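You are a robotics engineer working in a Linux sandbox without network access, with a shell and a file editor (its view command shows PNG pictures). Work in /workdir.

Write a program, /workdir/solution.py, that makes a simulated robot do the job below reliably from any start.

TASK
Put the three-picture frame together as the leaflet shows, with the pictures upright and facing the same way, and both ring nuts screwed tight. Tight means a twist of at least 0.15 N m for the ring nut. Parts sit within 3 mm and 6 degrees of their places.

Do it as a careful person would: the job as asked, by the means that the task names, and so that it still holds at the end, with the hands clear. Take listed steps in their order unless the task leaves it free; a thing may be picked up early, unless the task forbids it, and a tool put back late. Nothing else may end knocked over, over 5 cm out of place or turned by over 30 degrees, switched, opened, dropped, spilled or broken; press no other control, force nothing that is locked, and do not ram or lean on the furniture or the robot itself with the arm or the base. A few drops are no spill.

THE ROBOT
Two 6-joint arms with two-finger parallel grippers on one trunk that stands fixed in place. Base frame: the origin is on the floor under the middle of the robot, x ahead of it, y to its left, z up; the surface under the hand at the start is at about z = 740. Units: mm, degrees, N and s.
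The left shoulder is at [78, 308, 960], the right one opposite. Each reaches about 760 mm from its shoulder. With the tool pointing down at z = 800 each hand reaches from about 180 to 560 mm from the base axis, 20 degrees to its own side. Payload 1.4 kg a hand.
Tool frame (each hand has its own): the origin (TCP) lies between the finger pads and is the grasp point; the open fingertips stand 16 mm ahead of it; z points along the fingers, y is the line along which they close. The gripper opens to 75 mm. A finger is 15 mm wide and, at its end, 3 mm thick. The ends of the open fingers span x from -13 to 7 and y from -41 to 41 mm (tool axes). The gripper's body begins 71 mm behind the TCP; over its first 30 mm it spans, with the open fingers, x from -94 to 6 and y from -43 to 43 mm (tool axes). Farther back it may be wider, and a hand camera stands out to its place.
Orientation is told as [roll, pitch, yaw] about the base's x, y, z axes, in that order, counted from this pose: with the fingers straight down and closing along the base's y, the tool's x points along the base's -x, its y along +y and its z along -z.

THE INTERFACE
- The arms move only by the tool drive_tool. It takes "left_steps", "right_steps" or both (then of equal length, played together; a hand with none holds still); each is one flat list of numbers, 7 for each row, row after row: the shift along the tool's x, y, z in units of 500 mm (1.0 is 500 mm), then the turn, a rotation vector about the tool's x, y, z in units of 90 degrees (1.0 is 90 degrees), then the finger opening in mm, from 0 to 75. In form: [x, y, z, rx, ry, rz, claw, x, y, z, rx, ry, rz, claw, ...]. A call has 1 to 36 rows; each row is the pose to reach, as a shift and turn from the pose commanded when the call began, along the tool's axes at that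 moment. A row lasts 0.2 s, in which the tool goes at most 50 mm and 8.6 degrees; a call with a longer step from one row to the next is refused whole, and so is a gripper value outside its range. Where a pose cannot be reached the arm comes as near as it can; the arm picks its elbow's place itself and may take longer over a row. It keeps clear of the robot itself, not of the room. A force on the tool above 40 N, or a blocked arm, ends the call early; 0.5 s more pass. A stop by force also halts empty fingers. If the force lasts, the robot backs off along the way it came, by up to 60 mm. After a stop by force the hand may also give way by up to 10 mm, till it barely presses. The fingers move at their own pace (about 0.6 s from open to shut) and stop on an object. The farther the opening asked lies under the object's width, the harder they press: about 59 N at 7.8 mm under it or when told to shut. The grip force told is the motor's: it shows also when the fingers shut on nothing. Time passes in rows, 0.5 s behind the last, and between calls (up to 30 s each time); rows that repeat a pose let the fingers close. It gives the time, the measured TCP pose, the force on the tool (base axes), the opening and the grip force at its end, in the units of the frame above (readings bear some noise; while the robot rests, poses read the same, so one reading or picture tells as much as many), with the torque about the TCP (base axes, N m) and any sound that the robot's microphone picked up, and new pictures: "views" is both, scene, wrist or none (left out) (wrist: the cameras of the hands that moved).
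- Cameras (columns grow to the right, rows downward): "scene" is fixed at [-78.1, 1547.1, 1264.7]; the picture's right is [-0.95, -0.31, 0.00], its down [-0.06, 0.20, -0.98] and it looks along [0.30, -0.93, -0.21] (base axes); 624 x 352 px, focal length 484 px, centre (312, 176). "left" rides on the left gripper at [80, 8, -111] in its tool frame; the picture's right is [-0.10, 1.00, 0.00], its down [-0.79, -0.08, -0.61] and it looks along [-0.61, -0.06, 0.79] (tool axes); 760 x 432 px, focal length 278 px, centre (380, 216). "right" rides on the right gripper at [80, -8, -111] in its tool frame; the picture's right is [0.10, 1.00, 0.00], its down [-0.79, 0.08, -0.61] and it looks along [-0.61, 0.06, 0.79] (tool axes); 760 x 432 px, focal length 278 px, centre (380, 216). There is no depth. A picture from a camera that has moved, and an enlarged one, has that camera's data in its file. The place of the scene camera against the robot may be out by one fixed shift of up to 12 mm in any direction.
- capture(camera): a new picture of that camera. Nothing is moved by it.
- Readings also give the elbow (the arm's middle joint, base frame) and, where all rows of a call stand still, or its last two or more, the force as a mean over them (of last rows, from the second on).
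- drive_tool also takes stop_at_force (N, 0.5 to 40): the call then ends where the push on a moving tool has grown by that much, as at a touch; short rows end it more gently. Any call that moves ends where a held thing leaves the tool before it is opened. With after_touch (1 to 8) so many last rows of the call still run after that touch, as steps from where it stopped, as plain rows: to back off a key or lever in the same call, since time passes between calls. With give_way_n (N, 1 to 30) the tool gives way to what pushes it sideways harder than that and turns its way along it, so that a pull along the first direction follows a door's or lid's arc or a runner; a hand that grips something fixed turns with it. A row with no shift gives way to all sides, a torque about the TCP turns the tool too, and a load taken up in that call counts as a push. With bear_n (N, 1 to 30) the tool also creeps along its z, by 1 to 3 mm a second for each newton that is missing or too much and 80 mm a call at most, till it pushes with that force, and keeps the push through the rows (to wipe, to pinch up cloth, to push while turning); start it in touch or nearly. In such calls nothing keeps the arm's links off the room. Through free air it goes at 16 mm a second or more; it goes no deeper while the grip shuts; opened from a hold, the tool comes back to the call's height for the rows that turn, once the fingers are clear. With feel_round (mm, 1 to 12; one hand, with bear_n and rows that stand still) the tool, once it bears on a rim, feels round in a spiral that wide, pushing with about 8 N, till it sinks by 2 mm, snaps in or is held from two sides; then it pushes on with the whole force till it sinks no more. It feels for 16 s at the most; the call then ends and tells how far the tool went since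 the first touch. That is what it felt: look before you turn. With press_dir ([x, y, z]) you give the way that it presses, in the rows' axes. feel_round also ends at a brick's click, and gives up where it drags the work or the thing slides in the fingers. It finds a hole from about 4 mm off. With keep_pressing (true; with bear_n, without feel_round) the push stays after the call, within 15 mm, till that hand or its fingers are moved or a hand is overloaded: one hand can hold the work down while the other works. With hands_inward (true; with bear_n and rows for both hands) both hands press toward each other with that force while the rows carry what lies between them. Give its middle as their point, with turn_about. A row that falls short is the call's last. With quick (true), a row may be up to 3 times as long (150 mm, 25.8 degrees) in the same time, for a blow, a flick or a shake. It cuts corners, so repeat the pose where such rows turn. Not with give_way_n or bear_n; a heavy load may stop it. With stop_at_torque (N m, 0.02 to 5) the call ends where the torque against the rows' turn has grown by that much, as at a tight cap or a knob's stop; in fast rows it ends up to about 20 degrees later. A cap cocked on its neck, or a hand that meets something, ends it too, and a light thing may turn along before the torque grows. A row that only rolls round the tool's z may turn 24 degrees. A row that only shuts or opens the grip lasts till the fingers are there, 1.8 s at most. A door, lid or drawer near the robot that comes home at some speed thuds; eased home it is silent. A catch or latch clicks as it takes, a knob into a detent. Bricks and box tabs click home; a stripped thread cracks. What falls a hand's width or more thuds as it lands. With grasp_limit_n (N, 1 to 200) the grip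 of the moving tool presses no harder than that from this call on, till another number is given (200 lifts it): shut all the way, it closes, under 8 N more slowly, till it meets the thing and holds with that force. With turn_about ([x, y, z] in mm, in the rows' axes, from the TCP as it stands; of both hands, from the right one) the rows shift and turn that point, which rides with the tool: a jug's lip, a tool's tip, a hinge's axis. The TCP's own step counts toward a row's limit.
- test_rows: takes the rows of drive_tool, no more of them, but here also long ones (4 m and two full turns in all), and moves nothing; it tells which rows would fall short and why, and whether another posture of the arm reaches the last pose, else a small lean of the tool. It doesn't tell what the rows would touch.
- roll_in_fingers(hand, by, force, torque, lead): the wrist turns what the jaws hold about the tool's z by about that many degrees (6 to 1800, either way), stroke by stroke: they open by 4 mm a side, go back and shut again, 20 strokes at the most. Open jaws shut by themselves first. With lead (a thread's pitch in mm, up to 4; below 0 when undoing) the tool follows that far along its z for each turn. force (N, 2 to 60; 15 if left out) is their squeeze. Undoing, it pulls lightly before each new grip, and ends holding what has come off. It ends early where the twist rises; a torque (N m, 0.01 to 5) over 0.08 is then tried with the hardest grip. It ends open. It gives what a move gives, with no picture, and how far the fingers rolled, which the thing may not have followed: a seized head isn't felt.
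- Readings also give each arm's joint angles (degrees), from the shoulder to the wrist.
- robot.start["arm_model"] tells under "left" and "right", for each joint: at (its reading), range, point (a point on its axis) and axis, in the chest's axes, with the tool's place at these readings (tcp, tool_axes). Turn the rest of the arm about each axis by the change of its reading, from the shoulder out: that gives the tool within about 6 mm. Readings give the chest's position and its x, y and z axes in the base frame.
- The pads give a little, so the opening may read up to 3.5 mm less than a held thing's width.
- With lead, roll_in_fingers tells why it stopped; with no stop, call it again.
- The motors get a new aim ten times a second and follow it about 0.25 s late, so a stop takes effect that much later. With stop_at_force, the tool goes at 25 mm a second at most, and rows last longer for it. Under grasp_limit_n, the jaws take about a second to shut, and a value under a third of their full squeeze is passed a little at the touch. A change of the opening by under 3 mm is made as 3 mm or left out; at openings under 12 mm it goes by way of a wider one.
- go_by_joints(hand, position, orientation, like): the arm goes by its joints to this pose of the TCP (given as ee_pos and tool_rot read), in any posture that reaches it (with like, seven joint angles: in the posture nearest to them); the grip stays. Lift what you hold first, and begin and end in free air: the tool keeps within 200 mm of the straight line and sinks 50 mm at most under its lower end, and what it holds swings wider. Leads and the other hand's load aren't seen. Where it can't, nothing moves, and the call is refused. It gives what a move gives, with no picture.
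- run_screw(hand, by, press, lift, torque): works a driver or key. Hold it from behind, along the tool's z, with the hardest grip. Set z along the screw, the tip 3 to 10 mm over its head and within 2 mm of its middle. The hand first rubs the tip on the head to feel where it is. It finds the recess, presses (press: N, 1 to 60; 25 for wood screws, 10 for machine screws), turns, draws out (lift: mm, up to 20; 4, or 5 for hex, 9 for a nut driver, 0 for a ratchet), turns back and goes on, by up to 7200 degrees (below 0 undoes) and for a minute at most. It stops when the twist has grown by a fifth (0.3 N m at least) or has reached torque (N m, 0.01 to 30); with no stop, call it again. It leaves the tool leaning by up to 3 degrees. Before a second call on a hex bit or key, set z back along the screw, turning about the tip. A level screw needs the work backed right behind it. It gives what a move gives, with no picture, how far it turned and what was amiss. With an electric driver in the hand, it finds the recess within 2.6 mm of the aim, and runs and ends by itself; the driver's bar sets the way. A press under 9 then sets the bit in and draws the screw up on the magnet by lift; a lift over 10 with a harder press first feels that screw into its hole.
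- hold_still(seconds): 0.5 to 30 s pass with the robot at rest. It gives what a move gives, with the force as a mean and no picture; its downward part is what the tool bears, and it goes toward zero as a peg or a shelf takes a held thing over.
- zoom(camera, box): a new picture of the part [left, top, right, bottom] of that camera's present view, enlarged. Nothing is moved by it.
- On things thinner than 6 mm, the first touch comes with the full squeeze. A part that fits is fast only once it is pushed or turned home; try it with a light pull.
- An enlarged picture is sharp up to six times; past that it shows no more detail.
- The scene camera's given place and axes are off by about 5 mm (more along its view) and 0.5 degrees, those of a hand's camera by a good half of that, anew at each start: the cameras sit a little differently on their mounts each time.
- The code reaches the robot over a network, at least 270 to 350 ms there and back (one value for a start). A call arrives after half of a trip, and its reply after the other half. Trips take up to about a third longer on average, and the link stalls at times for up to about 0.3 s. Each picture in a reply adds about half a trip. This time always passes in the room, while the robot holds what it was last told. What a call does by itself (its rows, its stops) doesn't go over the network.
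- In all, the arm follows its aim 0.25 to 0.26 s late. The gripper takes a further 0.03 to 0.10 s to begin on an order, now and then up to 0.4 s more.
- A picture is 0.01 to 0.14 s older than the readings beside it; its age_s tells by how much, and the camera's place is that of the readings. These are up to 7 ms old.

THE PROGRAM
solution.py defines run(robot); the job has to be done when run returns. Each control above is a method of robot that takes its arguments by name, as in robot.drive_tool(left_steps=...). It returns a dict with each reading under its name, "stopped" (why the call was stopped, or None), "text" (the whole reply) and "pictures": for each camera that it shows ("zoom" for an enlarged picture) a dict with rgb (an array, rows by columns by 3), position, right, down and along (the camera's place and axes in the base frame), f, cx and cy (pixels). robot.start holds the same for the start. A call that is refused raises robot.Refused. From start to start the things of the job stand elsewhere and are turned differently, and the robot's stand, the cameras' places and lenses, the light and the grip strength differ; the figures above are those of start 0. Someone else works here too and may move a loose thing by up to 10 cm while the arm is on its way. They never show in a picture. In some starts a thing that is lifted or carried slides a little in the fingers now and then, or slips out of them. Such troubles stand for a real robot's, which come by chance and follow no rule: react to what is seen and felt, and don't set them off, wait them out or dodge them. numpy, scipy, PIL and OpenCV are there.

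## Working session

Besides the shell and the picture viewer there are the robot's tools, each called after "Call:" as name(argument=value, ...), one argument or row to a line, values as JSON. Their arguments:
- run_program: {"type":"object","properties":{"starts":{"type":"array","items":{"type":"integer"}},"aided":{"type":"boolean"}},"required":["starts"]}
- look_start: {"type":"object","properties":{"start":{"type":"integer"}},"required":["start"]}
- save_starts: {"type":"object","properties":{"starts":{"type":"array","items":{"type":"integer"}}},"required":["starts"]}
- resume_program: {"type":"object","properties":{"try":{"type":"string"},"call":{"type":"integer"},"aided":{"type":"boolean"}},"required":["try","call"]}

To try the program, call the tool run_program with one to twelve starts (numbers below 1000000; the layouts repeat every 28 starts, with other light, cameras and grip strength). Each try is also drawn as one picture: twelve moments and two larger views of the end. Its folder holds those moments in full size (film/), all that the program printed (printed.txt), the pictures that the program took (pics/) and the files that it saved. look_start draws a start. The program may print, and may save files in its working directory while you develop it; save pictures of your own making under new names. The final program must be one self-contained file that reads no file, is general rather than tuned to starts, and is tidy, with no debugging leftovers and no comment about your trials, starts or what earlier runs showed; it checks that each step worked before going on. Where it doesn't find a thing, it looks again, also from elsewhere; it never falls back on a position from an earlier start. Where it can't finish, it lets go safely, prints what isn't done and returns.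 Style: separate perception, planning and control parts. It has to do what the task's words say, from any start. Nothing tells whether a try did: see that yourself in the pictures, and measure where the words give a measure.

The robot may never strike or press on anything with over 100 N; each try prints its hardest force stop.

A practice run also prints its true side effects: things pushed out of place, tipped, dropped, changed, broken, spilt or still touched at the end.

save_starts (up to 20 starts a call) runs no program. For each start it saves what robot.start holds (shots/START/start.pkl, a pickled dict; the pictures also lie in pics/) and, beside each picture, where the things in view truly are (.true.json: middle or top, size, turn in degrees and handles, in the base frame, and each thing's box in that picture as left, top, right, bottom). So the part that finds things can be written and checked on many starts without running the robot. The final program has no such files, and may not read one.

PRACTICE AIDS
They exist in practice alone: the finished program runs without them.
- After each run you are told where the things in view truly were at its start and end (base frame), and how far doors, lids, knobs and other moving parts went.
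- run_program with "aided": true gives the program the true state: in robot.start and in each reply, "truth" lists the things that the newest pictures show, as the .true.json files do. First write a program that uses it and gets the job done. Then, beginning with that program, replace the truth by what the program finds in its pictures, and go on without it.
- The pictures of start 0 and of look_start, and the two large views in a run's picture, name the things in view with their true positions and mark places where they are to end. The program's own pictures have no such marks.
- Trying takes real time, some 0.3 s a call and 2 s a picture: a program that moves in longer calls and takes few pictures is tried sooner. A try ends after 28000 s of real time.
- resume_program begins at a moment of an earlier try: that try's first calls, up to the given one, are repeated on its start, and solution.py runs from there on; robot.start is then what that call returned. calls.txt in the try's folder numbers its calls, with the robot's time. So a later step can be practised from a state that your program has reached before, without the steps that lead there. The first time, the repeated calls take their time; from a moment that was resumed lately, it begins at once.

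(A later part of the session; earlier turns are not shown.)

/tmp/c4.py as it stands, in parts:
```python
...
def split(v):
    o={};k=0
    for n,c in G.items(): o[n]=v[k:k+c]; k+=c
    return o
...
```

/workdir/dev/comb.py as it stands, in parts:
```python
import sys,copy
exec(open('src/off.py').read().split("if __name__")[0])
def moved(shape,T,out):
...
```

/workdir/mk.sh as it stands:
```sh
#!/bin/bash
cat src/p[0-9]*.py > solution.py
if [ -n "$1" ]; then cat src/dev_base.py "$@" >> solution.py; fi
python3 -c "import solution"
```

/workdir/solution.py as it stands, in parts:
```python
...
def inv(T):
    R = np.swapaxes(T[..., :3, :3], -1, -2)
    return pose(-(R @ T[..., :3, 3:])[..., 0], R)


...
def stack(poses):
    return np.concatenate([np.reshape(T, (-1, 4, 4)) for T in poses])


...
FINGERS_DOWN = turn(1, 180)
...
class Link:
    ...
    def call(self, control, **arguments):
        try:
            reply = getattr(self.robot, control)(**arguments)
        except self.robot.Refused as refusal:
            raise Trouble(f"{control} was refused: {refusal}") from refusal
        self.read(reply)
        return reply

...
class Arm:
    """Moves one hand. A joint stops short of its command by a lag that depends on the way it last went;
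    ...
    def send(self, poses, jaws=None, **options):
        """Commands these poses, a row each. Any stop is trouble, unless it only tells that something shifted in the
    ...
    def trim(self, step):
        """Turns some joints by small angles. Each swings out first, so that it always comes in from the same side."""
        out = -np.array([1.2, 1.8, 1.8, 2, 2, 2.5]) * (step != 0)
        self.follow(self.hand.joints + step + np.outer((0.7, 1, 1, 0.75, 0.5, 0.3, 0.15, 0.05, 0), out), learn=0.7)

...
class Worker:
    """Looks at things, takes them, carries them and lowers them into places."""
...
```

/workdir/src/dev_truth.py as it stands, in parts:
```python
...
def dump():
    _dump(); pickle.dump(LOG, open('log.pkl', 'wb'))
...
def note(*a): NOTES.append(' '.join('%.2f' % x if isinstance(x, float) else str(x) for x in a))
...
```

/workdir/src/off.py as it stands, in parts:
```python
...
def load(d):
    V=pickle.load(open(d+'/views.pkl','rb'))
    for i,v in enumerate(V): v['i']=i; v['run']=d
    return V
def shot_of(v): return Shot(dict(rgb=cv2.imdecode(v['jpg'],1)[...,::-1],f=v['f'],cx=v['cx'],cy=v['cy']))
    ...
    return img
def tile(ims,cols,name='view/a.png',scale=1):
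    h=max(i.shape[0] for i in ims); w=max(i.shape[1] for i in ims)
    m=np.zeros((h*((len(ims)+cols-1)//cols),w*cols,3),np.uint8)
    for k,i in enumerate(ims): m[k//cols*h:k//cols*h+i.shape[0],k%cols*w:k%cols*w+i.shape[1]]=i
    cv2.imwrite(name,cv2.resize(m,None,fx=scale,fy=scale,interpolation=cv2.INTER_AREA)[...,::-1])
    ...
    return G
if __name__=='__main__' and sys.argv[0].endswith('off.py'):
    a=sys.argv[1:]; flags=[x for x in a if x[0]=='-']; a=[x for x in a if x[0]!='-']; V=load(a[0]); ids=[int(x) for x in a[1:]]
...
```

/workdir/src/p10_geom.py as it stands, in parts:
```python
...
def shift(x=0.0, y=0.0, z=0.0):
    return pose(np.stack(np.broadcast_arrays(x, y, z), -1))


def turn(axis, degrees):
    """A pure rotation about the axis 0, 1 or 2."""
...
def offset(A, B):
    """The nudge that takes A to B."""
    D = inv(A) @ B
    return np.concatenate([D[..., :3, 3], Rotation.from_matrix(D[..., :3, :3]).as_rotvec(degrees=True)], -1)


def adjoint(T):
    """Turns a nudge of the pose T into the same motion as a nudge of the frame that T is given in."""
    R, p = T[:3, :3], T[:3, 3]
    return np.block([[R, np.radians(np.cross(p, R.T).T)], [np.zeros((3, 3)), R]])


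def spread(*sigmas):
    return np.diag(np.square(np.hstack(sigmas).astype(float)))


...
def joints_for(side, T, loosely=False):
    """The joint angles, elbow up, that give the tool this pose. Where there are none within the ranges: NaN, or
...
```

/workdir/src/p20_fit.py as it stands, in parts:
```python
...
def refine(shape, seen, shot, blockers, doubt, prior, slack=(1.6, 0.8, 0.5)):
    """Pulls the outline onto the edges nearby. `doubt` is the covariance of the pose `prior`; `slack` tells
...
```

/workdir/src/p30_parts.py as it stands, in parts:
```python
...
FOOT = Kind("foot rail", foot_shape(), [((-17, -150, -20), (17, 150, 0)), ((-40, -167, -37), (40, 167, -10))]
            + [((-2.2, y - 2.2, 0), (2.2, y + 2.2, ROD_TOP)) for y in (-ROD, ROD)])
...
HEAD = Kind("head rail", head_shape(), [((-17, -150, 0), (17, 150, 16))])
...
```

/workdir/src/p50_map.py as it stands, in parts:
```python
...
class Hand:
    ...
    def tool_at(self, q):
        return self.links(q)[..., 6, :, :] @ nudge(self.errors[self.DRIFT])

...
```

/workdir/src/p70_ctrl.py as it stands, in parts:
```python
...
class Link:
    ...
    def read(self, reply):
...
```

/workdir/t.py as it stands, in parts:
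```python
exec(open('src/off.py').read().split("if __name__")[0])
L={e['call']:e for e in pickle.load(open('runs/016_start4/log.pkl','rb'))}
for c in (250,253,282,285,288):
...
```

```bash
cd /workdir; cat > dev/lag.py <<'EOF'
import sys
exec(open('src/off.py').read().split("if __name__")[0])
import matplotlib; matplotlib.use('Agg'); import matplotlib.pyplot as plt
fig,ax=plt.subplots(2,3,figsize=(16,9))
for d in sorted(glob.glob('runs/030_*')):
    L=pickle.load(open(d+'/log.pkl','rb'))
    for side in('left','right'):
        M=[l for l in L if l['side']==side]; q=np.array([l['q'] for l in M]); c=joints_for(side,np.array([l['cmd'] for l in M]),loosely=True)
        for k in range(6): ax.flat[k].plot(q[:,2],(q-c)[:,k],'.',ms=3); ax.flat[k].set_ylim(-4,4); ax.flat[k].set_title('q%d-cmd vs q3'%(k+1))
plt.tight_layout(); plt.savefig('view/a.png',dpi=85)
EOF
python3 dev/lag.py; sed -n '/^def links/,$p' src/p10_geom.py
```

```text
def links(side, q, seats=pose(JOINT_PLACES)):
    """The poses of the six joints and, last, of the tool; `seats` tells how each joint sits on the one before."""
    poses = [pose(shoulder(side))]
    for seat, rotation in zip(seats, joint_turns(side, q)):
        poses.append(poses[-1] @ seat @ rotation)
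    return np.stack(poses[1:] + [poses[-1] @ FLANGE], -3)


def tool_at(side, q):
    return links(side, q)[..., 6, :, :]


def joints_for(side, T, loosely=False):
    """The joint angles, elbow up, that give the tool this pose. Where there are none within the ranges: NaN, or
    with `loosely` some that come near it."""
    wrist = T @ inv(FLANGE)
    x, y, z = np.moveaxis(wrist[..., :3, 3] - shoulder(side), -1, 0)
    azimuth = np.degrees(np.arctan2(y, x))
    R = turn(2, -azimuth) @ wrist
    pitch = np.arctan2(R[..., 0, 2], R[..., 2, 2])
    out, up = np.hypot(x, y) - 20 + 74 * np.sin(pitch), z + 74 * np.cos(pitch)
    upper, fore = 264, np.hypot(245, 60)
    bend = (out ** 2 + up ** 2 - upper ** 2 - fore ** 2) / (2 * upper * fore)
    bend = np.arccos(np.clip(bend, -1, 1))
    lift = np.arctan2(out, up) - np.arctan2(fore * np.sin(bend), upper + fore * np.cos(bend))
    elbow = bend + np.arctan2(60, 245)
    angles = np.stack([np.radians(azimuth), lift, elbow - np.pi / 2, pitch + np.pi / 2 - lift - elbow,
                       np.arcsin(np.clip(-R[..., 1, 2], -1, 1)), np.arctan2(R[..., 1, 0], R[..., 1, 1])], -1)
    q = np.degrees(angles) * joint_senses(side) + JOINT_ZEROS
    allowed = np.all((q >= JOINT_RANGES[0]) & (q <= JOINT_RANGES[1]), -1)
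    return np.where(allowed[..., None] | loosely, q, np.nan)


def joint_jacobian(side, q):
    """The nudge of the tool for one degree of each joint."""
    poses = links(side, q)
    return np.stack([adjoint(inv(poses[6]) @ poses[k])[:, 3 + axis] for k, axis in enumerate(JOINT_AXES)], 1) * joint_senses(side)


def weight_torques(side, q):
    """Roughly the torques, in N m, with which the arm's own weight loads its joints."""
    poses = links(side, q)[..., :6, :3, :]
    middles = (poses[..., :3] @ LINK_MIDDLES[..., None])[..., 0] + poses[..., 3]
    torques = []
    for k, axis in enumerate(JOINT_AXES):
        lever = ((middles[..., k:, :] - poses[..., k:k + 1, :, 3]) * LINK_WEIGHTS[k:, None]).sum(-2) / 1000
        torques.append((np.cross(lever, -EZ) * poses[..., k, :, axis]).sum(-1))
    return np.stack(torques, -1) * joint_senses(side)


def camera_mount(side):
    """The hand camera's drawn pose on the tool; its axes are the picture's right, its down and the way it looks."""
    s = -SENSE[side]
    axes = np.array([[-0.0975 * s, 0.995, 0], [-0.786, -0.077 * s, -0.613], [-0.61, -0.06 * s, 0.79]]).T
    return pose((80, 8 * s, -111), Rotation.from_matrix(axes).as_matrix())


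def finger_section(z):
    """A finger's far end along the tool's x, and its thickness, at this height along the tool's z."""
    return np.interp(z, (-56, -44, -28, -8, 16), (-94, -94, -52, -30, -7)), np.interp(z, (-56, -20, -8, 16), (25, 10, 6.5, 3))


def gripper_boxes(opening):
    """Boxes in the tool frame that enclose the hand, apart from its camera."""
    boxes = [((-94, -max(43, opening / 2 + 25), -101), (7, max(43, opening / 2 + 25), -50)), ((-82, -38, -200), (-6, 38, -101))]
    levels = (16, 12, 8, 4, 0, -6, -12, -20, -28, -36, -50)
    for front, back in zip(levels, levels[1:]):
        far, thickness = finger_section(back)
        boxes += [((far, opening / 2, back), (7, opening / 2 + thickness, front)),
                  ((far, -opening / 2 - thickness, back), (7, -opening / 2, front))]
    return np.array(boxes, float)


@lru_cache(maxsize=32)
def gripper_balls(opening):
    """Balls (x, y, z, radius) in the tool frame that stand for the whole hand in clearance checks."""
    balls = []
    for z in (16, 12, 8, 4, 0, -5, -10, -16, -22, -28, -34, -39, -44, -50):
        far, thickness = finger_section(z)
        across = (far, 7) if z < 16 else (far, -2.5, 2.5, 7)
        balls += [(x, s * y, z, 0) for x in across for y in (opening / 2, opening / 2 + thickness) for s in (-1, 1)]
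    balls += [(x, y, z, 8) for x in np.linspace(-88, 0, 7) for y in np.linspace(-37, 37, 6) for z in (-60, -90)]
    balls += [(x, 0, -122, r) for x, r in ((88, 22), (60, 16), (35, 16), (10, 16))]
    balls += [(-44, 0, -120, 36), (-44, 0, -166, 48), (-44, 0, -215, 48)]
    return np.array(balls, float)

Traceback (most recent call last):
  File "/workdir/dev/lag.py", line 3, in <module>
    import matplotlib; matplotlib.use('Agg'); import matplotlib.pyplot as plt
    ^^^^^^^^^^^^^^^^^
ModuleNotFoundError: No module named 'matplotlib'
```

```bash
cd /workdir; cat > dev/lag.py <<'EOF'
import sys
exec(open('src/off.py').read().split("if __name__")[0])
Q=[];R=[]
for d in sorted(glob.glob('runs/030_*')):
    L=pickle.load(open(d+'/log.pkl','rb'))
    for side in('left','right'):
        M=[l for l in L if l['side']==side]; q=np.array([l['q'] for l in M]); c=joints_for(side,np.array([l['cmd'] for l in M]),loosely=True)
        Q.append(q);R.append(q-c)
Q=np.concatenate(Q);R=np.concatenate(R)
for a,b in zip((26,35,42,50,60,75,90,110,130,150),(35,42,50,60,75,90,110,130,150,170)):
    k=(Q[:,2]>=a)&(Q[:,2]<b)
    if k.sum()>2: print(a,b,k.sum(),'med',np.median(R[k],0),'p10',np.percentile(R[k],10,axis=0),'p90',np.percentile(R[k],90,axis=0))
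L=pickle.load(open('runs/030_start6/log.pkl','rb'))
for l in L:
    if 294<=l['call']<=320: c=joints_for(l['side'],l['cmd'],loosely=True); print(l['call'],c,l['q']-c,offset(l['cmd'],tool_at(l['side'],l['q'])))
EOF
python3 dev/lag.py
```

```text
35 42 50 med [ 0.03 -0.7   0.22 -0.19 -0.   -0.04] p10 [-0.21 -1.3  -1.12 -1.35 -0.22 -0.32] p90 [0.25 1.   1.89 1.07 0.08 0.07]
42 50 148 med [-0.09 -0.83  0.18 -0.2   0.01 -0.04] p10 [-0.27 -1.23 -0.33 -0.53 -0.06 -0.29] p90 [0.09 0.09 0.8  0.2  0.06 0.05]
50 60 81 med [-0.05 -0.82  0.11 -0.08  0.02 -0.01] p10 [-0.3  -1.16 -0.57 -0.41 -0.21 -0.13] p90 [0.16 0.07 0.62 0.58 0.13 0.11]
60 75 504 med [-0.08 -0.6   0.06  0.   -0.01 -0.01] p10 [-0.31 -0.99 -0.61 -0.44 -0.37 -0.33] p90 [0.26 0.73 0.82 0.57 0.38 0.34]
75 90 623 med [-0.08 -0.42 -0.01  0.2  -0.02 -0.03] p10 [-0.37 -0.95 -0.78 -0.34 -0.38 -0.47] p90 [0.26 1.   0.72 0.88 0.33 0.22]
90 110 806 med [ 0.11  0.06 -0.14 -0.11  0.07  0.1 ] p10 [-0.26 -0.77 -0.76 -0.56 -0.4  -0.38] p90 [0.46 0.83 0.71 0.67 0.51 0.6 ]
110 130 404 med [-0.12 -0.39 -0.37  0.42 -0.02  0.01] p10 [-0.48 -0.96 -0.82 -0.42 -0.49 -0.44] p90 [0.31 0.82 0.53 1.07 0.52 0.43]
130 150 45 med [-0.17 -0.35 -0.13  0.48 -0.03 -0.23] p10 [-0.48 -0.62 -0.62 -0.31 -0.53 -0.51] p90 [0.18 0.83 0.48 0.89 0.29 0.02]
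294 [ 48.1   56.92  43.75  41.84 123.74  34.99] [-0.17 -1.02  0.69 -0.46 -0.02 -0.03] [-5.93 -1.42 -3.58 -0.26 -0.52  0.52]
295 [ 48.05  56.43  44.54  41.31 123.71  34.96] [-0.23 -0.67  0.17 -0.05  0.01  0.04] [-5.45 -1.86 -2.6  -0.08 -0.38  0.49]
296 [ 48.08  56.06  45.09  41.2  123.71  34.99] [-0.24 -1.28  1.13 -0.69 -0.01 -0.11] [-6.24 -2.43 -3.68 -0.22 -0.57  0.51]
298 [ 48.16  55.08  45.46  40.44 123.68  34.9 ] [-0.16 -0.15  0.15 -0.35 -0.11 -0.01] [-1.9  -0.48  0.39 -0.13 -0.18  0.29]
299 [ 48.08  55.69  46.52  40.02 123.57  34.9 ] [-0.19 -1.4   0.93 -0.57  0.02 -0.06] [-7.86 -1.81 -5.23 -0.33 -0.72  0.64]
300 [ 47.7   54.75  46.92  39.38 123.58  34.87] [-0.03  0.02  0.07 -0.37 -0.02 -0.07] [-0.67  0.48  0.66 -0.12 -0.19  0.11]
301 [ 47.68  55.17  48.06  38.94 123.56  35.5 ] [ 0.04 -0.62  0.25 -0.02  0.   -0.29] [-3.19 -0.13 -3.43 -0.21 -0.26 -0.1 ]
302 [ 48.05  54.61  48.2   38.85 123.55  35.14] [-0.27 -0.85 -0.02 -0.16  0.04 -0.14] [-8.64 -1.51 -3.84 -0.25 -0.73  0.6 ]
303 [ 48.13  53.83  48.63  38.62 123.58  34.96] [-0.23 -0.16  0.67 -0.4  -0.02  0.03] [ 0.74 -2.38  1.99  0.21  0.08  0.13]
305 [ 47.75  55.3   48.34  38.15 123.56  34.97] [ 0.08 -0.8   0.35  0.15  0.03  0.03] [-3.39 -0.18 -4.61 -0.18 -0.22  0.14]
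307 [ 47.49  58.17  36.97  47.72 123.58  34.97] [ 0.16 -1.68  2.82 -2.14  0.06 -0.07] [-1.96  1.09 -3.08 -0.55 -0.71  0.37]
309 [ 47.51  55.83  42.32  43.07 123.63  34.88] [ 0.18  0.66  0.09  0.45 -0.01  0.05] [ 7.98 -0.1   3.21  0.43  0.82 -0.73]
311 [ 47.73  58.64  41.58  43.5  123.61  34.91] [ 0.06 -1.36  0.85 -0.36 -0.    0.04] [-6.38  0.03 -6.71 -0.47 -0.6   0.49]
313 [ 47.43  57.96  36.93  47.7  123.59  34.93] [ 0.16 -0.01  0.13 -0.32 -0.01 -0.04] [ 0.47  1.87 -0.38 -0.23 -0.14 -0.04]
315 [ 47.53  55.7   42.26  43.3  123.58  34.87] [ 0.05  1.38 -1.49  1.18 -0.01  0.04] [ 5.69  0.26  4.09  0.46  0.75 -0.59]
317 [ 47.7   56.97  41.2   44.25 123.56  34.88] [ 0.03 -0.09  0.51 -0.45 -0.05  0.01] [ 1.2   0.45  0.76 -0.08 -0.    0.01]
318 [ 48.08  56.75  41.71  43.57 123.51  34.87] [-0.21 -0.04  0.93 -0.63  0.02 -0.  ] [ 2.53 -2.21  3.51  0.29  0.17 -0.01]
319 [ 48.06  56.93  42.45  42.72 123.52  34.85] [-0.19 -1.11  0.26 -0.22 -0.   -0.03] [-8.73 -1.22 -5.37 -0.37 -0.73  0.68]
320 [ 48.    55.89  43.52  42.27 123.51  35.65] [-0.25 -0.18 -0.13  0.03 -0.01 -0.63] [-3.23 -2.18 -0.17  0.05 -0.18 -0.32]
```

```bash
cd /workdir; cat > src/dev_ik.py <<'EOF'
def run(robot):
    w = Worker(robot); h = w.right; a = w.arms[h]; rng = np.random.default_rng(0)
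    def gbj(q):
        a.commanded = tool_at('right', q); ang = Rotation.from_matrix((a.commanded @ inv(FINGERS_DOWN))[:3, :3]).as_euler("xyz", degrees=True)
        return w.link.call("go_by_joints", hand='right', position=a.commanded[:3, 3].tolist(), orientation=ang.tolist(), like=np.insert(q, 2, 0).tolist())
    try:
        for q3 in (40, 55, 90):
            q = np.array([-25, 70 - .6 * q3, q3, 40, 115, 20.]); note('POSTURE', q, tool_at('right', q)[:3, 3])
            t = gbj(q)['time']; note('gbj', h.reading - q)
            for d in (4, -4):
                q = q + d * np.array([0, -.5, 1, -.5, 0, 0])
                r = a.send(stack([tool_at('right', q)])); note('step', r['time'] - t, h.reading - q); t = r['time']
                for k in range(4):
                    r = a.send(stack([tool_at('right', q)])); note('   ', r['time'] - t, h.reading - q)
                t = r['time']
            for d in (4, -4):
                q = q + d * np.array([0, -.5, 1, -.5, 0, 0]); r = gbj(q); note('gbj step', r['time'] - t, h.reading - q); t = r['time']
                r = a.send(stack([tool_at('right', q)])); note('   ', r['time'] - t, h.reading - q); t = r['time']
            for k in range(6):
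                step = np.r_[rng.normal(size=3) * (.2, .5, .5), 0, 0, 0]; b = h.joints; a.trim(step); note('trim', step, h.joints - b - step)
            for k in range(8):
                step = np.r_[rng.normal(size=3) * (.2, .5, .5), 0, 0, 0]; b = h.reading.copy(); m = step != 0
                t = gbj(b + step - m * (np.array([1.2, 1.8, 1.8, 0, 0, 0]) + Arm.FRICTION))['time']; mid = h.reading - b - step
                r = gbj(b + step + m * Arm.FRICTION); note('gbj trim', r['time'] - t, mid, h.reading - b - step)
    except Exception: traceback.print_exc()
    finally: dump()
EOF
./mk.sh src/dev_truth.py src/dev_ik.py; python3 - <<'EOF'
import solution as s, numpy as np
for q3 in (40,55,90): print(s.tool_at('right',np.array([-25, 70 - .6 * q3, q3, 40, 115, 20.]))[:3,3])
EOF
```

```text
[591.42 -610.30 1051.06]
[552.55 -592.18 1036.90]
[434.62 -537.18 989.22]
```

Call:
run_program(
  starts=[6],
  aided=true,
)

```text
start 6: the program ran to its end; ended at 154 s after 113 calls; force stops 0; side effects: none; picture: runs/031_start6/film.png
truly, at the start (base frame, mm): grooved post middle [370.0, 390.0, 788.0], turned -90.0 degrees; grooved post middle [370.0, 300.0, 788.0], turned -90.0 degrees; grooved post middle [440.0, 390.0, 788.0], turned -90.0 degrees; grooved post middle [440.0, 300.0, 788.0], turned -90.0 degrees; small flower picture middle [526.0, -349.0, 780.0], turned -90.0 degrees; small elephant picture middle [426.0, -349.0, 780.0], turned -90.0 degrees; small fish picture middle [626.0, -349.0, 780.0], turned -90.0 degrees; head rail middle [526.0, -251.0, 753.0], turned 0.0 degrees; ring nut middle [561.0, 299.0, 751.0], turned 177.0 degrees; ring nut middle [592.0, 347.0, 751.0], turned 8.0 degrees; frame post tray middle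 [470.0, 340.0, 748.0], turned -90.0 degrees; small picture tray middle [526.0, -313.0, 749.0], turned -90.0 degrees
truly, at the end (base frame, mm): grooved post middle [370.0, 390.0, 788.0], turned -90.0 degrees; grooved post middle [370.0, 300.0, 788.0], turned -90.0 degrees; grooved post middle [440.0, 390.0, 788.0], turned -90.0 degrees; grooved post middle [440.0, 300.0, 788.0], turned -90.0 degrees; small flower picture middle [526.0, -349.0, 780.0], turned -90.0 degrees; small fish picture middle [626.0, -349.0, 780.0], turned -90.0 degrees; head rail middle [526.0, -251.0, 753.0], turned 0.0 degrees; ring nut middle [561.0, 299.0, 751.0], turned 177.0 degrees; ring nut middle [592.0, 347.0, 751.0], turned 8.0 degrees; small picture tray middle [526.0, -313.0, 749.0], turned -90.0 degrees; frame post tray middle [470.0, 340.0, 748.0], turned -90.0 degrees
```

```bash
cd /workdir; W=170 ./nt 031_start6; W=170 ./nt 030_start17 | sed -n '/DONE c622/,$p' | grep -v '^D' | head -30;  W=170 ./nt 030_start2 | sed -n '/DONE c1248/,$p' | grep -v 'trim' | head -50
```

```text
== 031_start6
POSTURE [-25.00 46.00 40.00 40.00 115.00 20.00] [591.42 -610.30 1051.06]
gbj [-0.20 -1.17 0.39 0.96 -0.37 -0.69]
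step 1.10 [-0.20 0.91 -0.48 0.62 -0.41 -0.35]
    1.00 [-0.22 0.90 -0.46 0.63 -0.46 -0.39]
    2.00 [-0.21 0.87 -0.40 0.60 -0.46 -0.39]
    3.10 [-0.21 0.87 -0.40 0.60 -0.46 -0.39]
    4.10 [-0.20 0.86 -0.39 0.61 -0.45 -0.35]
step 1.00 [-0.19 -0.68 0.99 -0.33 -0.41 -0.33]
    1.00 [-0.18 -0.70 1.01 -0.36 -0.36 -0.29]
    2.10 [-0.18 -0.69 1.00 -0.37 -0.36 -0.29]
    3.10 [-0.18 -0.71 1.02 -0.40 -0.39 -0.32]
    4.20 [-0.17 -0.69 0.97 -0.37 -0.39 -0.31]
gbj step 1.10 [-0.17 0.94 -1.22 0.75 -0.39 -0.30]
    1.00 [-0.15 0.96 -1.22 0.75 -0.32 -0.29]
gbj step 1.10 [-0.14 -0.60 0.58 -0.23 -0.36 -0.28]
    1.20 [-0.14 -0.61 0.56 -0.23 -0.36 -0.28]
trim [0.03 -0.07 0.32 0.00 0.00 0.00] [-0.11 -0.58 1.62 -0.72 -0.03 -0.02]
trim [0.02 -0.27 0.18 0.00 0.00 0.00] [0.11 0.32 0.37 -0.11 0.07 0.01]
trim [0.26 0.47 -0.35 0.00 0.00 0.00] [-0.11 0.09 -0.20 -0.33 -0.06 -0.09]
trim [-0.25 -0.31 0.02 0.00 0.00 0.00] [0.01 -0.14 0.38 -0.26 -0.05 0.02]
trim [-0.47 -0.11 -0.62 0.00 0.00 0.00] [0.07 0.17 -0.86 0.20 -0.01 0.03]
trim [-0.15 -0.27 -0.16 0.00 0.00 0.00] [-0.13 0.18 -0.14 -0.21 0.00 0.01]
gbj trim 1.10 [-1.28 -1.01 -1.85 0.06 0.01 -0.12] [0.05 -0.68 0.16 -0.05 -0.06 0.01]
gbj trim 1.00 [-1.22 -1.00 -2.04 0.19 0.04 -0.05] [-0.14 -0.62 0.28 -0.29 -0.16 0.09]
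gbj trim 1.10 [-1.23 -0.63 -2.65 0.64 0.04 -0.04] [0.10 -0.12 -0.63 0.46 -0.06 0.11]
gbj trim 1.00 [-1.21 -1.31 -1.51 -0.24 0.01 -0.19] [0.13 -0.86 0.41 -0.15 -0.04 -0.01]
gbj trim 1.00 [-1.38 -0.90 -1.92 0.17 -0.08 -0.11] [0.13 -0.90 1.07 -0.52 -0.10 -0.02]
gbj trim 1.10 [-1.22 -1.65 -1.38 -0.06 0.03 -0.03] [0.06 -0.77 0.43 0.06 0.05 0.06]
gbj trim 1.10 [-1.27 -1.26 -1.47 0.18 -0.01 -0.10] [0.06 -0.54 0.21 -0.09 -0.14 0.01]
gbj trim 1.00 [-1.35 -1.36 -1.42 -0.13 -0.09 -0.06] [0.01 -0.88 1.05 -0.67 -0.15 -0.01]
POSTURE [-25.00 37.00 55.00 40.00 115.00 20.00] [552.55 -592.18 1036.90]
gbj [-0.19 0.81 0.56 -1.32 -0.55 0.00]
step 1.20 [-0.15 0.49 0.17 -0.12 -0.52 0.03]
    1.10 [-0.10 0.46 0.22 -0.18 -0.47 0.03]
    2.10 [-0.10 0.46 0.22 -0.18 -0.47 0.03]
    3.20 [-0.11 0.43 0.25 -0.19 -0.47 0.03]
    4.20 [-0.11 0.43 0.25 -0.19 -0.47 0.03]
step 1.10 [-0.10 -1.25 1.38 -0.92 -0.46 0.05]
    1.00 [-0.09 -0.95 1.09 -0.89 -0.47 0.03]
    2.00 [-0.09 -0.95 1.09 -0.89 -0.47 0.03]
    3.10 [-0.09 -0.94 1.07 -0.90 -0.47 0.03]
    4.10 [-0.08 -0.95 1.10 -0.93 -0.45 0.02]
gbj step 1.10 [-0.12 0.79 -0.21 0.11 -0.45 0.04]
    1.10 [-0.12 0.80 -0.20 0.10 -0.45 0.04]
gbj step 1.10 [-0.07 -0.93 1.09 -0.80 -0.48 0.03]
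    1.00 [-0.06 -0.93 1.09 -0.84 -0.45 0.02]
trim [0.27 0.39 0.13 0.00 0.00 0.00] [0.01 0.22 -0.43 0.13 -0.04 0.11]
trim [-0.06 0.73 0.98 0.00 0.00 0.00] [-0.03 -0.27 0.57 -0.35 -0.11 -0.04]
trim [0.36 0.66 0.18 0.00 0.00 0.00] [-0.05 0.13 -0.51 0.05 0.02 0.01]
trim [-0.24 -0.00 0.33 0.00 0.00 0.00] [0.15 -0.29 0.99 -0.21 -0.02 0.03]
trim [-0.26 0.20 0.21 0.00 0.00 0.00] [-0.06 -0.18 0.42 -0.37 0.01 -0.02]
trim [0.14 -0.59 -0.33 0.00 0.00 0.00] [0.10 0.21 -0.65 -0.10 0.05 0.03]
gbj trim 1.10 [-1.26 -1.22 -2.05 0.40 0.13 -0.03] [0.04 -0.36 0.35 0.08 -0.01 -0.01]
gbj trim 1.00 [-1.28 -1.32 -1.69 0.01 0.13 -0.01] [0.03 -0.33 -0.07 0.15 0.04 0.07]
gbj trim 1.10 [-1.30 -1.27 -1.77 0.02 0.05 -0.05] [0.03 -0.50 0.53 -0.14 -0.05 -0.01]
gbj trim 1.10 [-1.27 -1.35 -1.61 -0.01 0.07 -0.09] [0.14 -0.15 0.05 -0.07 0.08 0.01]
gbj trim 1.00 [-1.30 -1.23 -1.51 -0.26 0.08 -0.07] [0.07 -0.36 -0.04 -0.18 0.00 -0.01]
gbj trim 1.10 [-1.13 -1.50 -1.26 -0.22 0.19 -0.03] [0.02 -0.21 -0.06 -0.05 0.05 -0.03]
gbj trim 1.00 [-1.39 -1.30 -1.41 -0.08 -0.09 -0.08] [0.12 -0.10 -0.25 -0.03 -0.12 0.02]
gbj trim 1.10 [-1.17 -0.64 -2.45 0.32 0.18 0.01] [0.05 -0.21 0.28 -0.04 0.06 0.00]
POSTURE [-25.00 16.00 90.00 40.00 115.00 20.00] [434.62 -537.18 989.22]
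gbj [0.17 0.45 -0.43 -0.63 -0.29 0.22]
step 1.10 [0.14 0.85 -0.61 0.39 -0.32 0.13]
    1.10 [0.14 0.84 -0.59 0.41 -0.27 0.14]
    2.10 [0.14 0.84 -0.55 0.37 -0.27 0.14]
    3.20 [0.14 0.83 -0.54 0.38 -0.27 0.14]
    4.20 [0.12 0.82 -0.54 0.38 -0.28 0.13]
step 1.10 [0.11 -1.01 0.81 -0.57 -0.29 0.12]
    1.00 [0.13 -1.00 0.78 -0.57 -0.29 0.13]
    2.00 [0.12 -0.99 0.78 -0.58 -0.29 0.12]
    3.10 [0.12 -0.99 0.78 -0.58 -0.29 0.12]
    4.10 [0.11 -0.98 0.73 -0.54 -0.30 0.12]
gbj step 1.10 [0.13 0.88 -0.25 0.17 -0.27 0.11]
    1.00 [0.13 0.88 -0.23 0.16 -0.27 0.11]
gbj step 1.20 [0.08 -0.91 1.01 -0.75 -0.26 0.13]
    1.00 [0.11 -0.75 0.94 -0.79 -0.29 0.11]
trim [-0.26 0.32 0.29 0.00 0.00 0.00] [-0.02 0.14 -0.37 0.14 -0.09 0.09]
trim [0.26 -0.38 0.84 0.00 0.00 0.00] [0.14 -0.09 0.09 0.18 -0.01 0.05]
trim [-0.06 0.79 -0.22 0.00 0.00 0.00] [-0.16 0.10 0.08 -0.01 -0.00 -0.06]
trim [-0.15 0.12 0.52 0.00 0.00 0.00] [-0.20 -0.11 -0.03 0.14 -0.08 -0.02]
trim [0.03 -0.29 -0.67 0.00 0.00 0.00] [0.18 -0.10 0.15 -0.12 0.03 -0.02]
trim [-0.28 0.25 0.49 0.00 0.00 0.00] [-0.05 0.05 0.25 -0.26 -0.08 -0.06]
gbj trim 1.10 [-1.31 -1.74 -1.98 0.23 -0.08 0.09] [0.23 -0.11 0.24 0.24 -0.05 0.13]
gbj trim 1.10 [-1.22 -1.25 -2.00 -0.08 0.09 -0.01] [0.08 -0.34 0.42 0.04 -0.08 -0.03]
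gbj trim 1.00 [-1.37 -1.87 -1.59 -0.08 -0.03 0.02] [0.14 -0.06 0.25 -0.04 0.10 0.01]
gbj trim 1.10 [-1.31 -1.52 -1.81 -0.11 0.08 -0.01] [0.14 -0.11 0.03 0.07 -0.00 0.04]
gbj trim 1.10 [-1.18 -1.98 -1.17 -0.12 -0.08 -0.01] [0.10 0.09 0.14 0.16 -0.25 -0.03]
gbj trim 1.10 [-1.27 -1.54 -1.97 0.12 0.03 0.01] [0.14 0.07 0.12 0.20 -0.15 -0.02]
gbj trim 1.10 [-1.35 -1.92 -1.36 -0.19 -0.09 0.00] [0.13 0.03 0.10 0.03 -0.14 0.03]
gbj trim 1.00 [-1.30 -1.75 -1.64 -0.16 0.00 0.01] [0.01 -0.13 0.14 0.11 -0.12 0.02]
swing right 110.00 -70.00 10.00
  nut z 91.00 yaw -19.6 ([465.0, -171.0, 887.0], 70.0, 0) ([465.0, -30.0, 856.0], 90.0, 0)
  nut z 90.99 yaw -19.5 ([465.0, -171.0, 887.0], 70.0, 0) ([465.0, -30.0, 856.0], 90.0, 0)
  nut z 90.92 yaw -19.8 ([465.0, -171.0, 887.0], 70.0, 0) ([465.0, -30.0, 856.0], 90.0, 0)
  nut z 90.60 yaw 164.5 ([465.0, -171.0, 886.0], -105.0, 0) ([465.0, -30.0, 856.0], 90.0, 0)
  nut z 90.26 yaw -14.7 ([465.0, -171.0, 886.0], 75.0, 0) ([465.0, -30.0, 856.0], 90.0, 0)
  nut z 89.89 yaw 169.5 ([465.0, -171.0, 886.0], -100.0, 0) ([465.0, -30.0, 856.0], 90.0, 0)
  nut z 89.52 yaw -7.4 ([465.0, -171.0, 885.0], 83.0, 0) ([465.0, -30.0, 856.0], 90.0, 0)
  nut z 89.16 yaw 175.8 ([465.0, -171.0, 885.0], -94.0, 0) ([465.0, -30.0, 856.0], 90.0, 0)
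  nut z 88.79 yaw -2.9 ([465.0, -171.0, 884.0], 87.0, 0) ([465.0, -30.0, 856.0], 90.0, 0)
  nut z 88.38 yaw 177.4 ([465.0, -171.0, 884.0], -92.0, 0) ([465.0, -30.0, 856.0], 90.0, 0)
  nut z 87.97 yaw -2.0 ([465.0, -171.0, 884.0], 88.0, 0) ([465.0, -30.0, 856.0], 90.0, 0)
  nut z 87.58 yaw -166.6 ([465.0, -171.0, 883.0], -76.0, 0) ([465.0, -30.0, 856.0], 90.0, 0)
TROUBLE c692 the right arm cannot reach
ROUTE short 8.54
swing right 110.00 -70.00 10.00
  nut z 87.47 yaw -166.1 ([465.0, -171.0, 883.0], -76.0, 0) ([465.0, -30.0, 856.0], 90.0, 0)
  nut z 87.55 yaw -166.1 ([465.0, -171.0, 883.0], -76.0, 0) ([465.0, -30.0, 856.0], 90.0, 0)
  nut z 87.53 yaw -166.7 ([465.0, -171.0, 883.0], -76.0, 0) ([465.0, -30.0, 856.0], 90.0, 0)
TROUBLE c723 the right arm cannot reach
ROUTE short 10.22
TROUBLE c726 the right arm has no clear way
ROUTE short 10.34
TROUBLE c729 the right arm has no clear way
ROUTE short 10.05
TROUBLE c731 the right arm has no clear way
ROUTE short 10.05
ROUTE short 10.05
DONE c1248 t2504 running down the right ring nut
D v1187 l ring nut score 0.73  sup [0.92 0.92 0.92] 47 at 511,235 tilt 0 dz 2 true 16
move ring nut 1.12 left lean 120 16.00 [502.01 179.31 756.57] False
  near [-1.17 0.98 -1.46 0.38 -0.11 -0.11]
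take ring nut left miss [1.34 1.92 0.51 0.40 -0.11 0.04] width 15.60
put down 5 [1.26 -0.20 -0.16]
move ring nut 0.38 left lean 73 24.00 [405.95 7.03 869.15] True
  near [-1.13 -1.24 -0.06 0.03 -0.13 0.30]
take ring nut left miss [0.16 0.24 0.61 0.06 -0.24 0.36] width 22.80
STOP 1277 stopped in row 17 (left hand): the held thing left the tool; the commanded pose is now the measured one
TROUBLE c1278 the left arm was stopped: stopped in row 17 (left hand): the held thing left the tool; the commanded pose is now the measured one
D v1202 l leaflet score 0.78  sup [1.00] 18 at 700,-70 tilt 3 dz -1 true 18
D v1203 l ring nut score 0.66  sup [0.88 0.88 0.88] 46 at 451,103 tilt 10 dz -1 true 5
D v1205 l tray score 0.89  sup [0.98] 36 at 410,180 tilt 2 dz -2 true 10
D v1225 r tray score 0.65  sup [0.99] 36 at 440,-460 tilt 0 dz -0 true 38
D v1241 l ring nut score 0.66  sup [0.80 0.80 0.80] 45 at 445,103 tilt 11 dz 0 true 10
move ring nut 1.15 left lean 104 16.00 [415.14 183.47 756.22] False
  near [-1.11 -1.66 -2.39 0.21 0.49 -0.01]
take ring nut left miss [-1.35 -1.07 -0.86 0.14 0.50 0.09] width 14.40
put down 5 [0.14 -0.73 0.06]
move ring nut 0.39 left lean 73 24.00 [405.37 6.64 868.89] True
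  near [-0.23 0.62 0.54 -0.25 -0.04 -0.10]
take ring nut left miss [-0.18 -0.38 -0.34 -0.01 -0.34 0.14] width 22.80
STOP 1328 stopped in row 7 (left hand): the held thing left the tool; the commanded pose is now the measured one
TROUBLE c1329 the left arm was stopped: stopped in row 7 (left hand): the held thing left the tool; the commanded pose is now the measured one
D v1256 l leaflet score 0.75  sup [1.00] 18 at 710,-70 tilt 3 dz -0 true 13
D v1257 l ring nut score 0.69  sup [0.75 0.75 0.75] 46 at 424,193 tilt 1 dz 1 true 10
D v1259 l tray score 0.93  sup [0.97] 35 at 410,180 tilt 1 dz 0 true 10
D v1279 r tray score 0.73  sup [0.75] 37 at 450,-460 tilt 0 dz 1 true 48
D v1295 l ring nut score 0.65  sup [0.78 0.78 0.76] 48 at 424,196 tilt 1 dz 1 true 9
move ring nut 0.18 left lean 20 16.00 [403.60 6.91 868.56] True
  near [-0.10 0.07 -0.63 -0.03 0.00 -0.19]
take ring nut left miss [0.01 0.47 -0.41 -0.05 -0.12 -0.14] width 14.80
TROUBLE c1363 the right camera cannot be brought there
TROUBLE c1366 the right camera cannot be brought there
put down 5 [0.20 -0.26 -1.61]
D v1307 l leaflet score 0.77  sup [0.99] 16 at 700,-70 tilt 2 dz -0 true 18
D v1308 l ring nut score 0.67  sup [0.77 0.77 0.77] 46 at 295,-59 tilt 1 dz -3 true 16
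D v1310 l tray score 0.94  sup [0.99] 35 at 400,170 tilt 1 dz 2 true 13
D v1330 r tray score 0.71  sup [0.75] 37 at 450,-460 tilt 0 dz 1 true 48
D v1347 r ring nut score 0.73  sup [0.63 0.63 0.63] 46 at 301,-62 tilt 0 dz -4 true 10
D v1348 r ring nut score 0.62 LOST sup [0.31 0.28 0.27] 49 at 364,235 tilt 9 dz 0 true 300
D v1349 r ring nut score 0.48 LOST sup [0.29 0.28 0.28] 42 at 286,238 tilt 11 dz -2 true 299
D v1350 r ring nut score 0.47 LOST sup [0.35 0.30 0.30] 41 at 361,145 tilt 8 dz -1 true 211
D v1351 r ring nut score 0.40 LOST sup [0.30 0.28 0.28] 44 at 355,217 tilt 4 dz 3 true 280
D v1352 r ring nut score 0.40 LOST sup [0.31 0.27 0.27] 41 at 289,148 tilt 15 dz -6 true 209
D v1353 r ring nut score 0.38 LOST sup [0.31 0.30 0.29] 33 at 298,220 tilt 7 dz -3 true 280
D v1354 r ring nut score 0.32 LOST sup [0.33 0.31 0.27] 49 at 346,130 tilt 9 dz 2 true 193
TROUBLE c1401 the ring nut is not where it was
```

```bash
cd /workdir; cat > src/dev_ik.py <<'EOF'
def run(robot):
    w = Worker(robot); h = w.right; a = w.arms[h]; rng = np.random.default_rng(0)
    def gbj(q):
        a.commanded = tool_at('right', q); ang = Rotation.from_matrix((a.commanded @ inv(FINGERS_DOWN))[:3, :3]).as_euler("xyz", degrees=True)
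        return w.link.call("go_by_joints", hand='right', position=a.commanded[:3, 3].tolist(), orientation=ang.tolist(), like=np.insert(q, 2, 0).tolist())
    try:
        for q3 in (42, 90):
            q = np.array([-25, 70 - .6 * q3, q3, 40, 115, 20.]); note('POSTURE', q, tool_at('right', q)[:3, 3]); gbj(q)
            out = -np.array([1.6, 2.6, 2.5, 0, 0, 0])
            for name, prof in (('usual', (0.35, 0.7, 1, 1, 0.75, 0.5, 0.3, 0.15, 0.05, 0)), ('step', (1, 1, 1, 0)), ('slow', np.r_[.3, .6, 1, np.linspace(1, 0, 25)])):
                for k in range(4):
                    a.send(tool_at('right', q + np.outer(prof, out))); note(name, h.reading - q)
            for k in range(14):
                c = q + k * 0.1 * np.array([0, -.5, 1, -.5, 0, 0])
                a.send(tool_at('right', c + np.outer((0.35, 0.7, 1, 1, 0.75, 0.5, 0.3, 0.15, 0.05, 0), out))); note('ramp', k, h.reading - c)
            for k in range(24):
                c = c + 0.1 * np.array([0, -.5, 1, -.5, 0, 0])
                a.send(tool_at('right', c[None])); note('creep', k, h.reading - c)
    except Exception: traceback.print_exc()
    finally: dump()
EOF
./mk.sh src/dev_truth.py src/dev_ik.py
cat > dev/honest.py <<'EOF'
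import sys
exec(open('src/off.py').read().split("if __name__")[0])
for d,lo in (('runs/030_start2',1062),('runs/030_start17',480)):
    V=load(d); last=None; n=0
    for v,u in zip(V[lo:],V[lo+1:]):
        if v['name']=='foot rail' and u['name']=='head rail' and v['call']==u['call'] and v['found'] and u['found']:
            R=inv(v['seen'])@u['seen']
            if abs(R[2,3]-70)>5: continue
            key=inv(v['seen'])[:3,3]
            if last is not None and np.linalg.norm(key-last)<25: continue
            last=key; sh=shot_of(v); S=spread([6]*3,[3]*3)
            f=refine(FOOT.shape,v['seen'],sh,v['blockers'],S,v['seen'],(1.6,.8,.5,.5)); h=refine(HEAD.shape,u['seen'],sh,u['blockers'],S,u['seen'],(1.6,.8,.5,.5))
            if min(f.pieces,h.pieces)<15: continue
            seat=shift(z=70.8)@turn(2,0 if R[0,0]>0 else 180); e=offset(seat,inv(f.seen)@h.seen); A=adjoint(inv(seat))
            Si=np.linalg.inv(S); C=A@np.linalg.inv(f.information/5+Si)@A.T+np.linalg.inv(h.information/5+Si)+spread(.35,.35,.1,.05,.3,.12)
            print(v['i'],v['side'][0],key.round(0),'z%.1f'%(v['f']/278),f.pieces,h.pieces,'%.2f %.2f'%(f.support,h.support),e,'sd',np.sqrt(np.diag(C)).round(1),'chi2 %.0f'%(e@np.linalg.solve(C,e)))
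            n+=1
            if n>13: break
EOF
python3 dev/honest.py
```

```text
1062 l [-121.  237.  194.] z2.4 60 101 0.80 0.72 [ 4.28  0.12  1.37  3.29  3.33 -1.74] sd [1.7 1.  1.6 0.7 0.9 0.4] chi2 28
1087 r [-175. -323.  233.] z1.0 32 41 0.86 0.87 [ 4.21 -6.05  1.32 -5.07  4.25  4.19] sd [4.3 4.4 4.1 1.5 1.7 1.3] chi2 12
1143 r [  19. -240.  208.] z2.6 16 29 0.79 0.91 [0.61 0.19 1.2  0.21 0.83 0.61] sd [1.4 3.1 4.7 2.1 1.2 0.4] chi2 7
1196 l [-185.  247.  314.] z1.0 30 54 0.85 0.91 [ 1.57  1.77 -3.95  3.3   3.9  -2.12] sd [4.5 2.6 5.2 1.5 2.3 1. ] chi2 6
1212 r [-199.   15.  309.] z1.0 44 68 0.82 0.95 [ 1.78 -1.41 -1.38  0.48  1.96 -0.15] sd [1.8 2.7 1.2 1.5 1.7 1.2] chi2 4
1219 r [-220. -222.  331.] z1.0 29 55 0.83 0.86 [-0.99 -2.24 -7.14 -4.37  4.97  3.34] sd [5.1 2.2 5.2 2.  2.6 1.5] chi2 9
1226 r [-194. -159.  282.] z1.0 39 64 0.83 0.93 [-0.37  0.09 -6.93 -2.63  5.29  2.19] sd [3.6 0.8 3.3 1.1 2.  0.9] chi2 14
1233 l [-71. 259. 204.] z1.0 37 33 0.76 0.78 [ 4.63 -1.89  2.27  6.08  4.14 -1.55] sd [2.5 2.6 4.4 1.8 1.4 0.7] chi2 29
1250 l [-185.  248.  313.] z1.0 30 54 0.90 0.93 [ 4.59  1.3   0.9   4.9   3.97 -3.06] sd [4.3 2.6 5.1 1.5 2.3 1. ] chi2 12
1266 r [-199.   14.  307.] z1.0 45 68 0.82 0.93 [ 1.32 -1.99 -1.47  0.78  1.61 -0.36] sd [1.7 2.6 1.2 1.4 1.7 1.1] chi2 4
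1273 r [-221. -221.  331.] z1.0 31 55 0.86 0.86 [-0.44 -2.24 -6.41 -2.29  4.9   1.9 ] sd [4.8 1.6 4.8 1.3 2.6 1. ] chi2 8
1280 r [-193. -161.  283.] z1.0 39 64 0.82 0.94 [-0.47 -0.23 -6.73 -2.58  5.29  2.12] sd [3.6 0.8 3.4 1.1 2.  0.9] chi2 14
1287 l [-108.  365.  209.] z1.0 26 26 0.87 0.82 [ 0.69  4.08 -1.43  0.5   2.91 -0.46] sd [3.8 4.8 5.2 2.1 1.6 1.2] chi2 7
1301 l [-184.  248.  312.] z1.0 30 54 0.86 0.91 [ 1.38  1.84 -4.09  3.25  3.75 -2.04] sd [4.4 2.6 5.2 1.5 2.3 1. ] chi2 6
481 r [-104. -383.  205.] z3.8 32 39 0.66 0.74 [ -4.65 -12.35 -13.86  -0.75   2.05   0.18] sd [1.9 3.8 3.5 0.9 0.8 0.6] chi2 22
487 r [-105. -383.  206.] z3.8 41 39 0.60 0.72 [ -7.2  -13.65 -17.76   0.55   1.03  -0.44] sd [1.8 3.6 3.5 0.9 0.7 0.6] chi2 31
493 r [-104. -383.  205.] z3.8 33 38 0.68 0.69 [-3.1  -9.45 -9.11 -1.36  0.95  0.39] sd [3.  4.  4.4 1.9 1.  1. ] chi2 13
499 r [-104. -383.  205.] z3.8 25 37 0.78 0.66 [ -3.69 -10.84 -11.88  -1.04   1.54   0.28] sd [3.5 4.3 4.8 2.  1.3 1.1] chi2 20
505 r [-105. -383.  205.] z4.1 39 34 0.58 0.66 [ -5.73 -13.58 -12.48  -1.25   0.29   0.09] sd [2.2 3.5 3.  1.4 0.9 0.8] chi2 25
511 r [-105. -383.  206.] z4.1 27 34 0.68 0.67 [ -4.26 -10.73  -9.66  -1.62   0.72   0.16] sd [3.3 4.3 4.9 2.1 1.2 1. ] chi2 15
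517 r [-105. -383.  206.] z4.1 39 34 0.60 0.61 [ -7.57 -14.99 -14.94  -0.83   0.8   -0.36] sd [2.3 3.6 3.2 1.4 1.  0.8] chi2 28
523 r [-104. -383.  206.] z4.1 32 34 0.66 0.66 [ -4.79 -13.73  -9.68  -2.59   1.64   0.44] sd [2.1 3.9 3.3 1.1 0.9 0.7] chi2 19
535 r [-103. -383.  206.] z3.8 37 43 0.63 0.70 [ -4.9  -11.77 -13.98  -0.47   1.69   0.07] sd [1.8 3.7 3.5 0.9 0.7 0.5] chi2 21
541 r [-104. -383.  205.] z4.1 43 37 0.58 0.71 [ -4.28 -12.13 -13.33  -0.61   0.67   0.31] sd [1.8 3.1 2.9 0.8 0.7 0.5] chi2 58
547 r [-104. -383.  205.] z4.1 30 37 0.66 0.67 [ 2.01 -8.22 -2.97 -4.88  2.51  2.06] sd [2.7 4.  4.3 1.8 1.  0.9] chi2 17
553 r [-103. -382.  205.] z4.1 40 36 0.64 0.69 [ -5.91 -14.59 -14.45  -0.25  -0.3    0.16] sd [1.9 3.5 3.6 0.9 0.7 0.5] chi2 23
559 r [-103. -383.  205.] z4.1 40 37 0.61 0.69 [ -6.81 -13.58 -16.56   0.63   0.83  -0.36] sd [1.9 3.6 3.6 0.9 0.7 0.6] chi2 25
571 r [-101. -383.  205.] z3.8 36 42 0.64 0.67 [ -6.4  -12.21 -16.33   0.77   1.15  -0.45] sd [1.9 3.6 3.6 0.9 0.7 0.6] chi2 27
```

Call:
run_program(
  starts=[6],
  aided=true,
)

```text
start 6: the program ran to its end; ended at 224 s after 104 calls; force stops 0; side effects: none; picture: runs/032_start6/film.png
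truly, at the start (base frame, mm): grooved post middle [370.0, 390.0, 788.0], turned -90.0 degrees; grooved post middle [370.0, 300.0, 788.0], turned -90.0 degrees; grooved post middle [440.0, 390.0, 788.0], turned -90.0 degrees; grooved post middle [440.0, 300.0, 788.0], turned -90.0 degrees; small flower picture middle [526.0, -349.0, 780.0], turned -90.0 degrees; small elephant picture middle [426.0, -349.0, 780.0], turned -90.0 degrees; small fish picture middle [626.0, -349.0, 780.0], turned -90.0 degrees; head rail middle [526.0, -251.0, 753.0], turned 0.0 degrees; ring nut middle [561.0, 299.0, 751.0], turned 177.0 degrees; ring nut middle [592.0, 347.0, 751.0], turned 8.0 degrees; frame post tray middle [470.0, 340.0, 748.0], turned -90.0 degrees; small picture tray middle [526.0, -313.0, 749.0], turned -90.0 degrees
truly, at the end (base frame, mm): grooved post middle [370.0, 390.0, 788.0], turned -90.0 degrees; grooved post middle [370.0, 300.0, 788.0], turned -90.0 degrees; grooved post middle [440.0, 390.0, 788.0], turned -90.0 degrees; grooved post middle [440.0, 300.0, 788.0], turned -90.0 degrees; small flower picture middle [526.0, -349.0, 780.0], turned -90.0 degrees; small fish picture middle [626.0, -349.0, 780.0], turned -90.0 degrees; head rail middle [526.0, -251.0, 753.0], turned 0.0 degrees; ring nut middle [561.0, 299.0, 751.0], turned 177.0 degrees; ring nut middle [592.0, 347.0, 751.0], turned 8.0 degrees; small picture tray middle [526.0, -313.0, 749.0], turned -90.0 degrees; frame post tray middle [470.0, 340.0, 748.0], turned -90.0 degrees
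```

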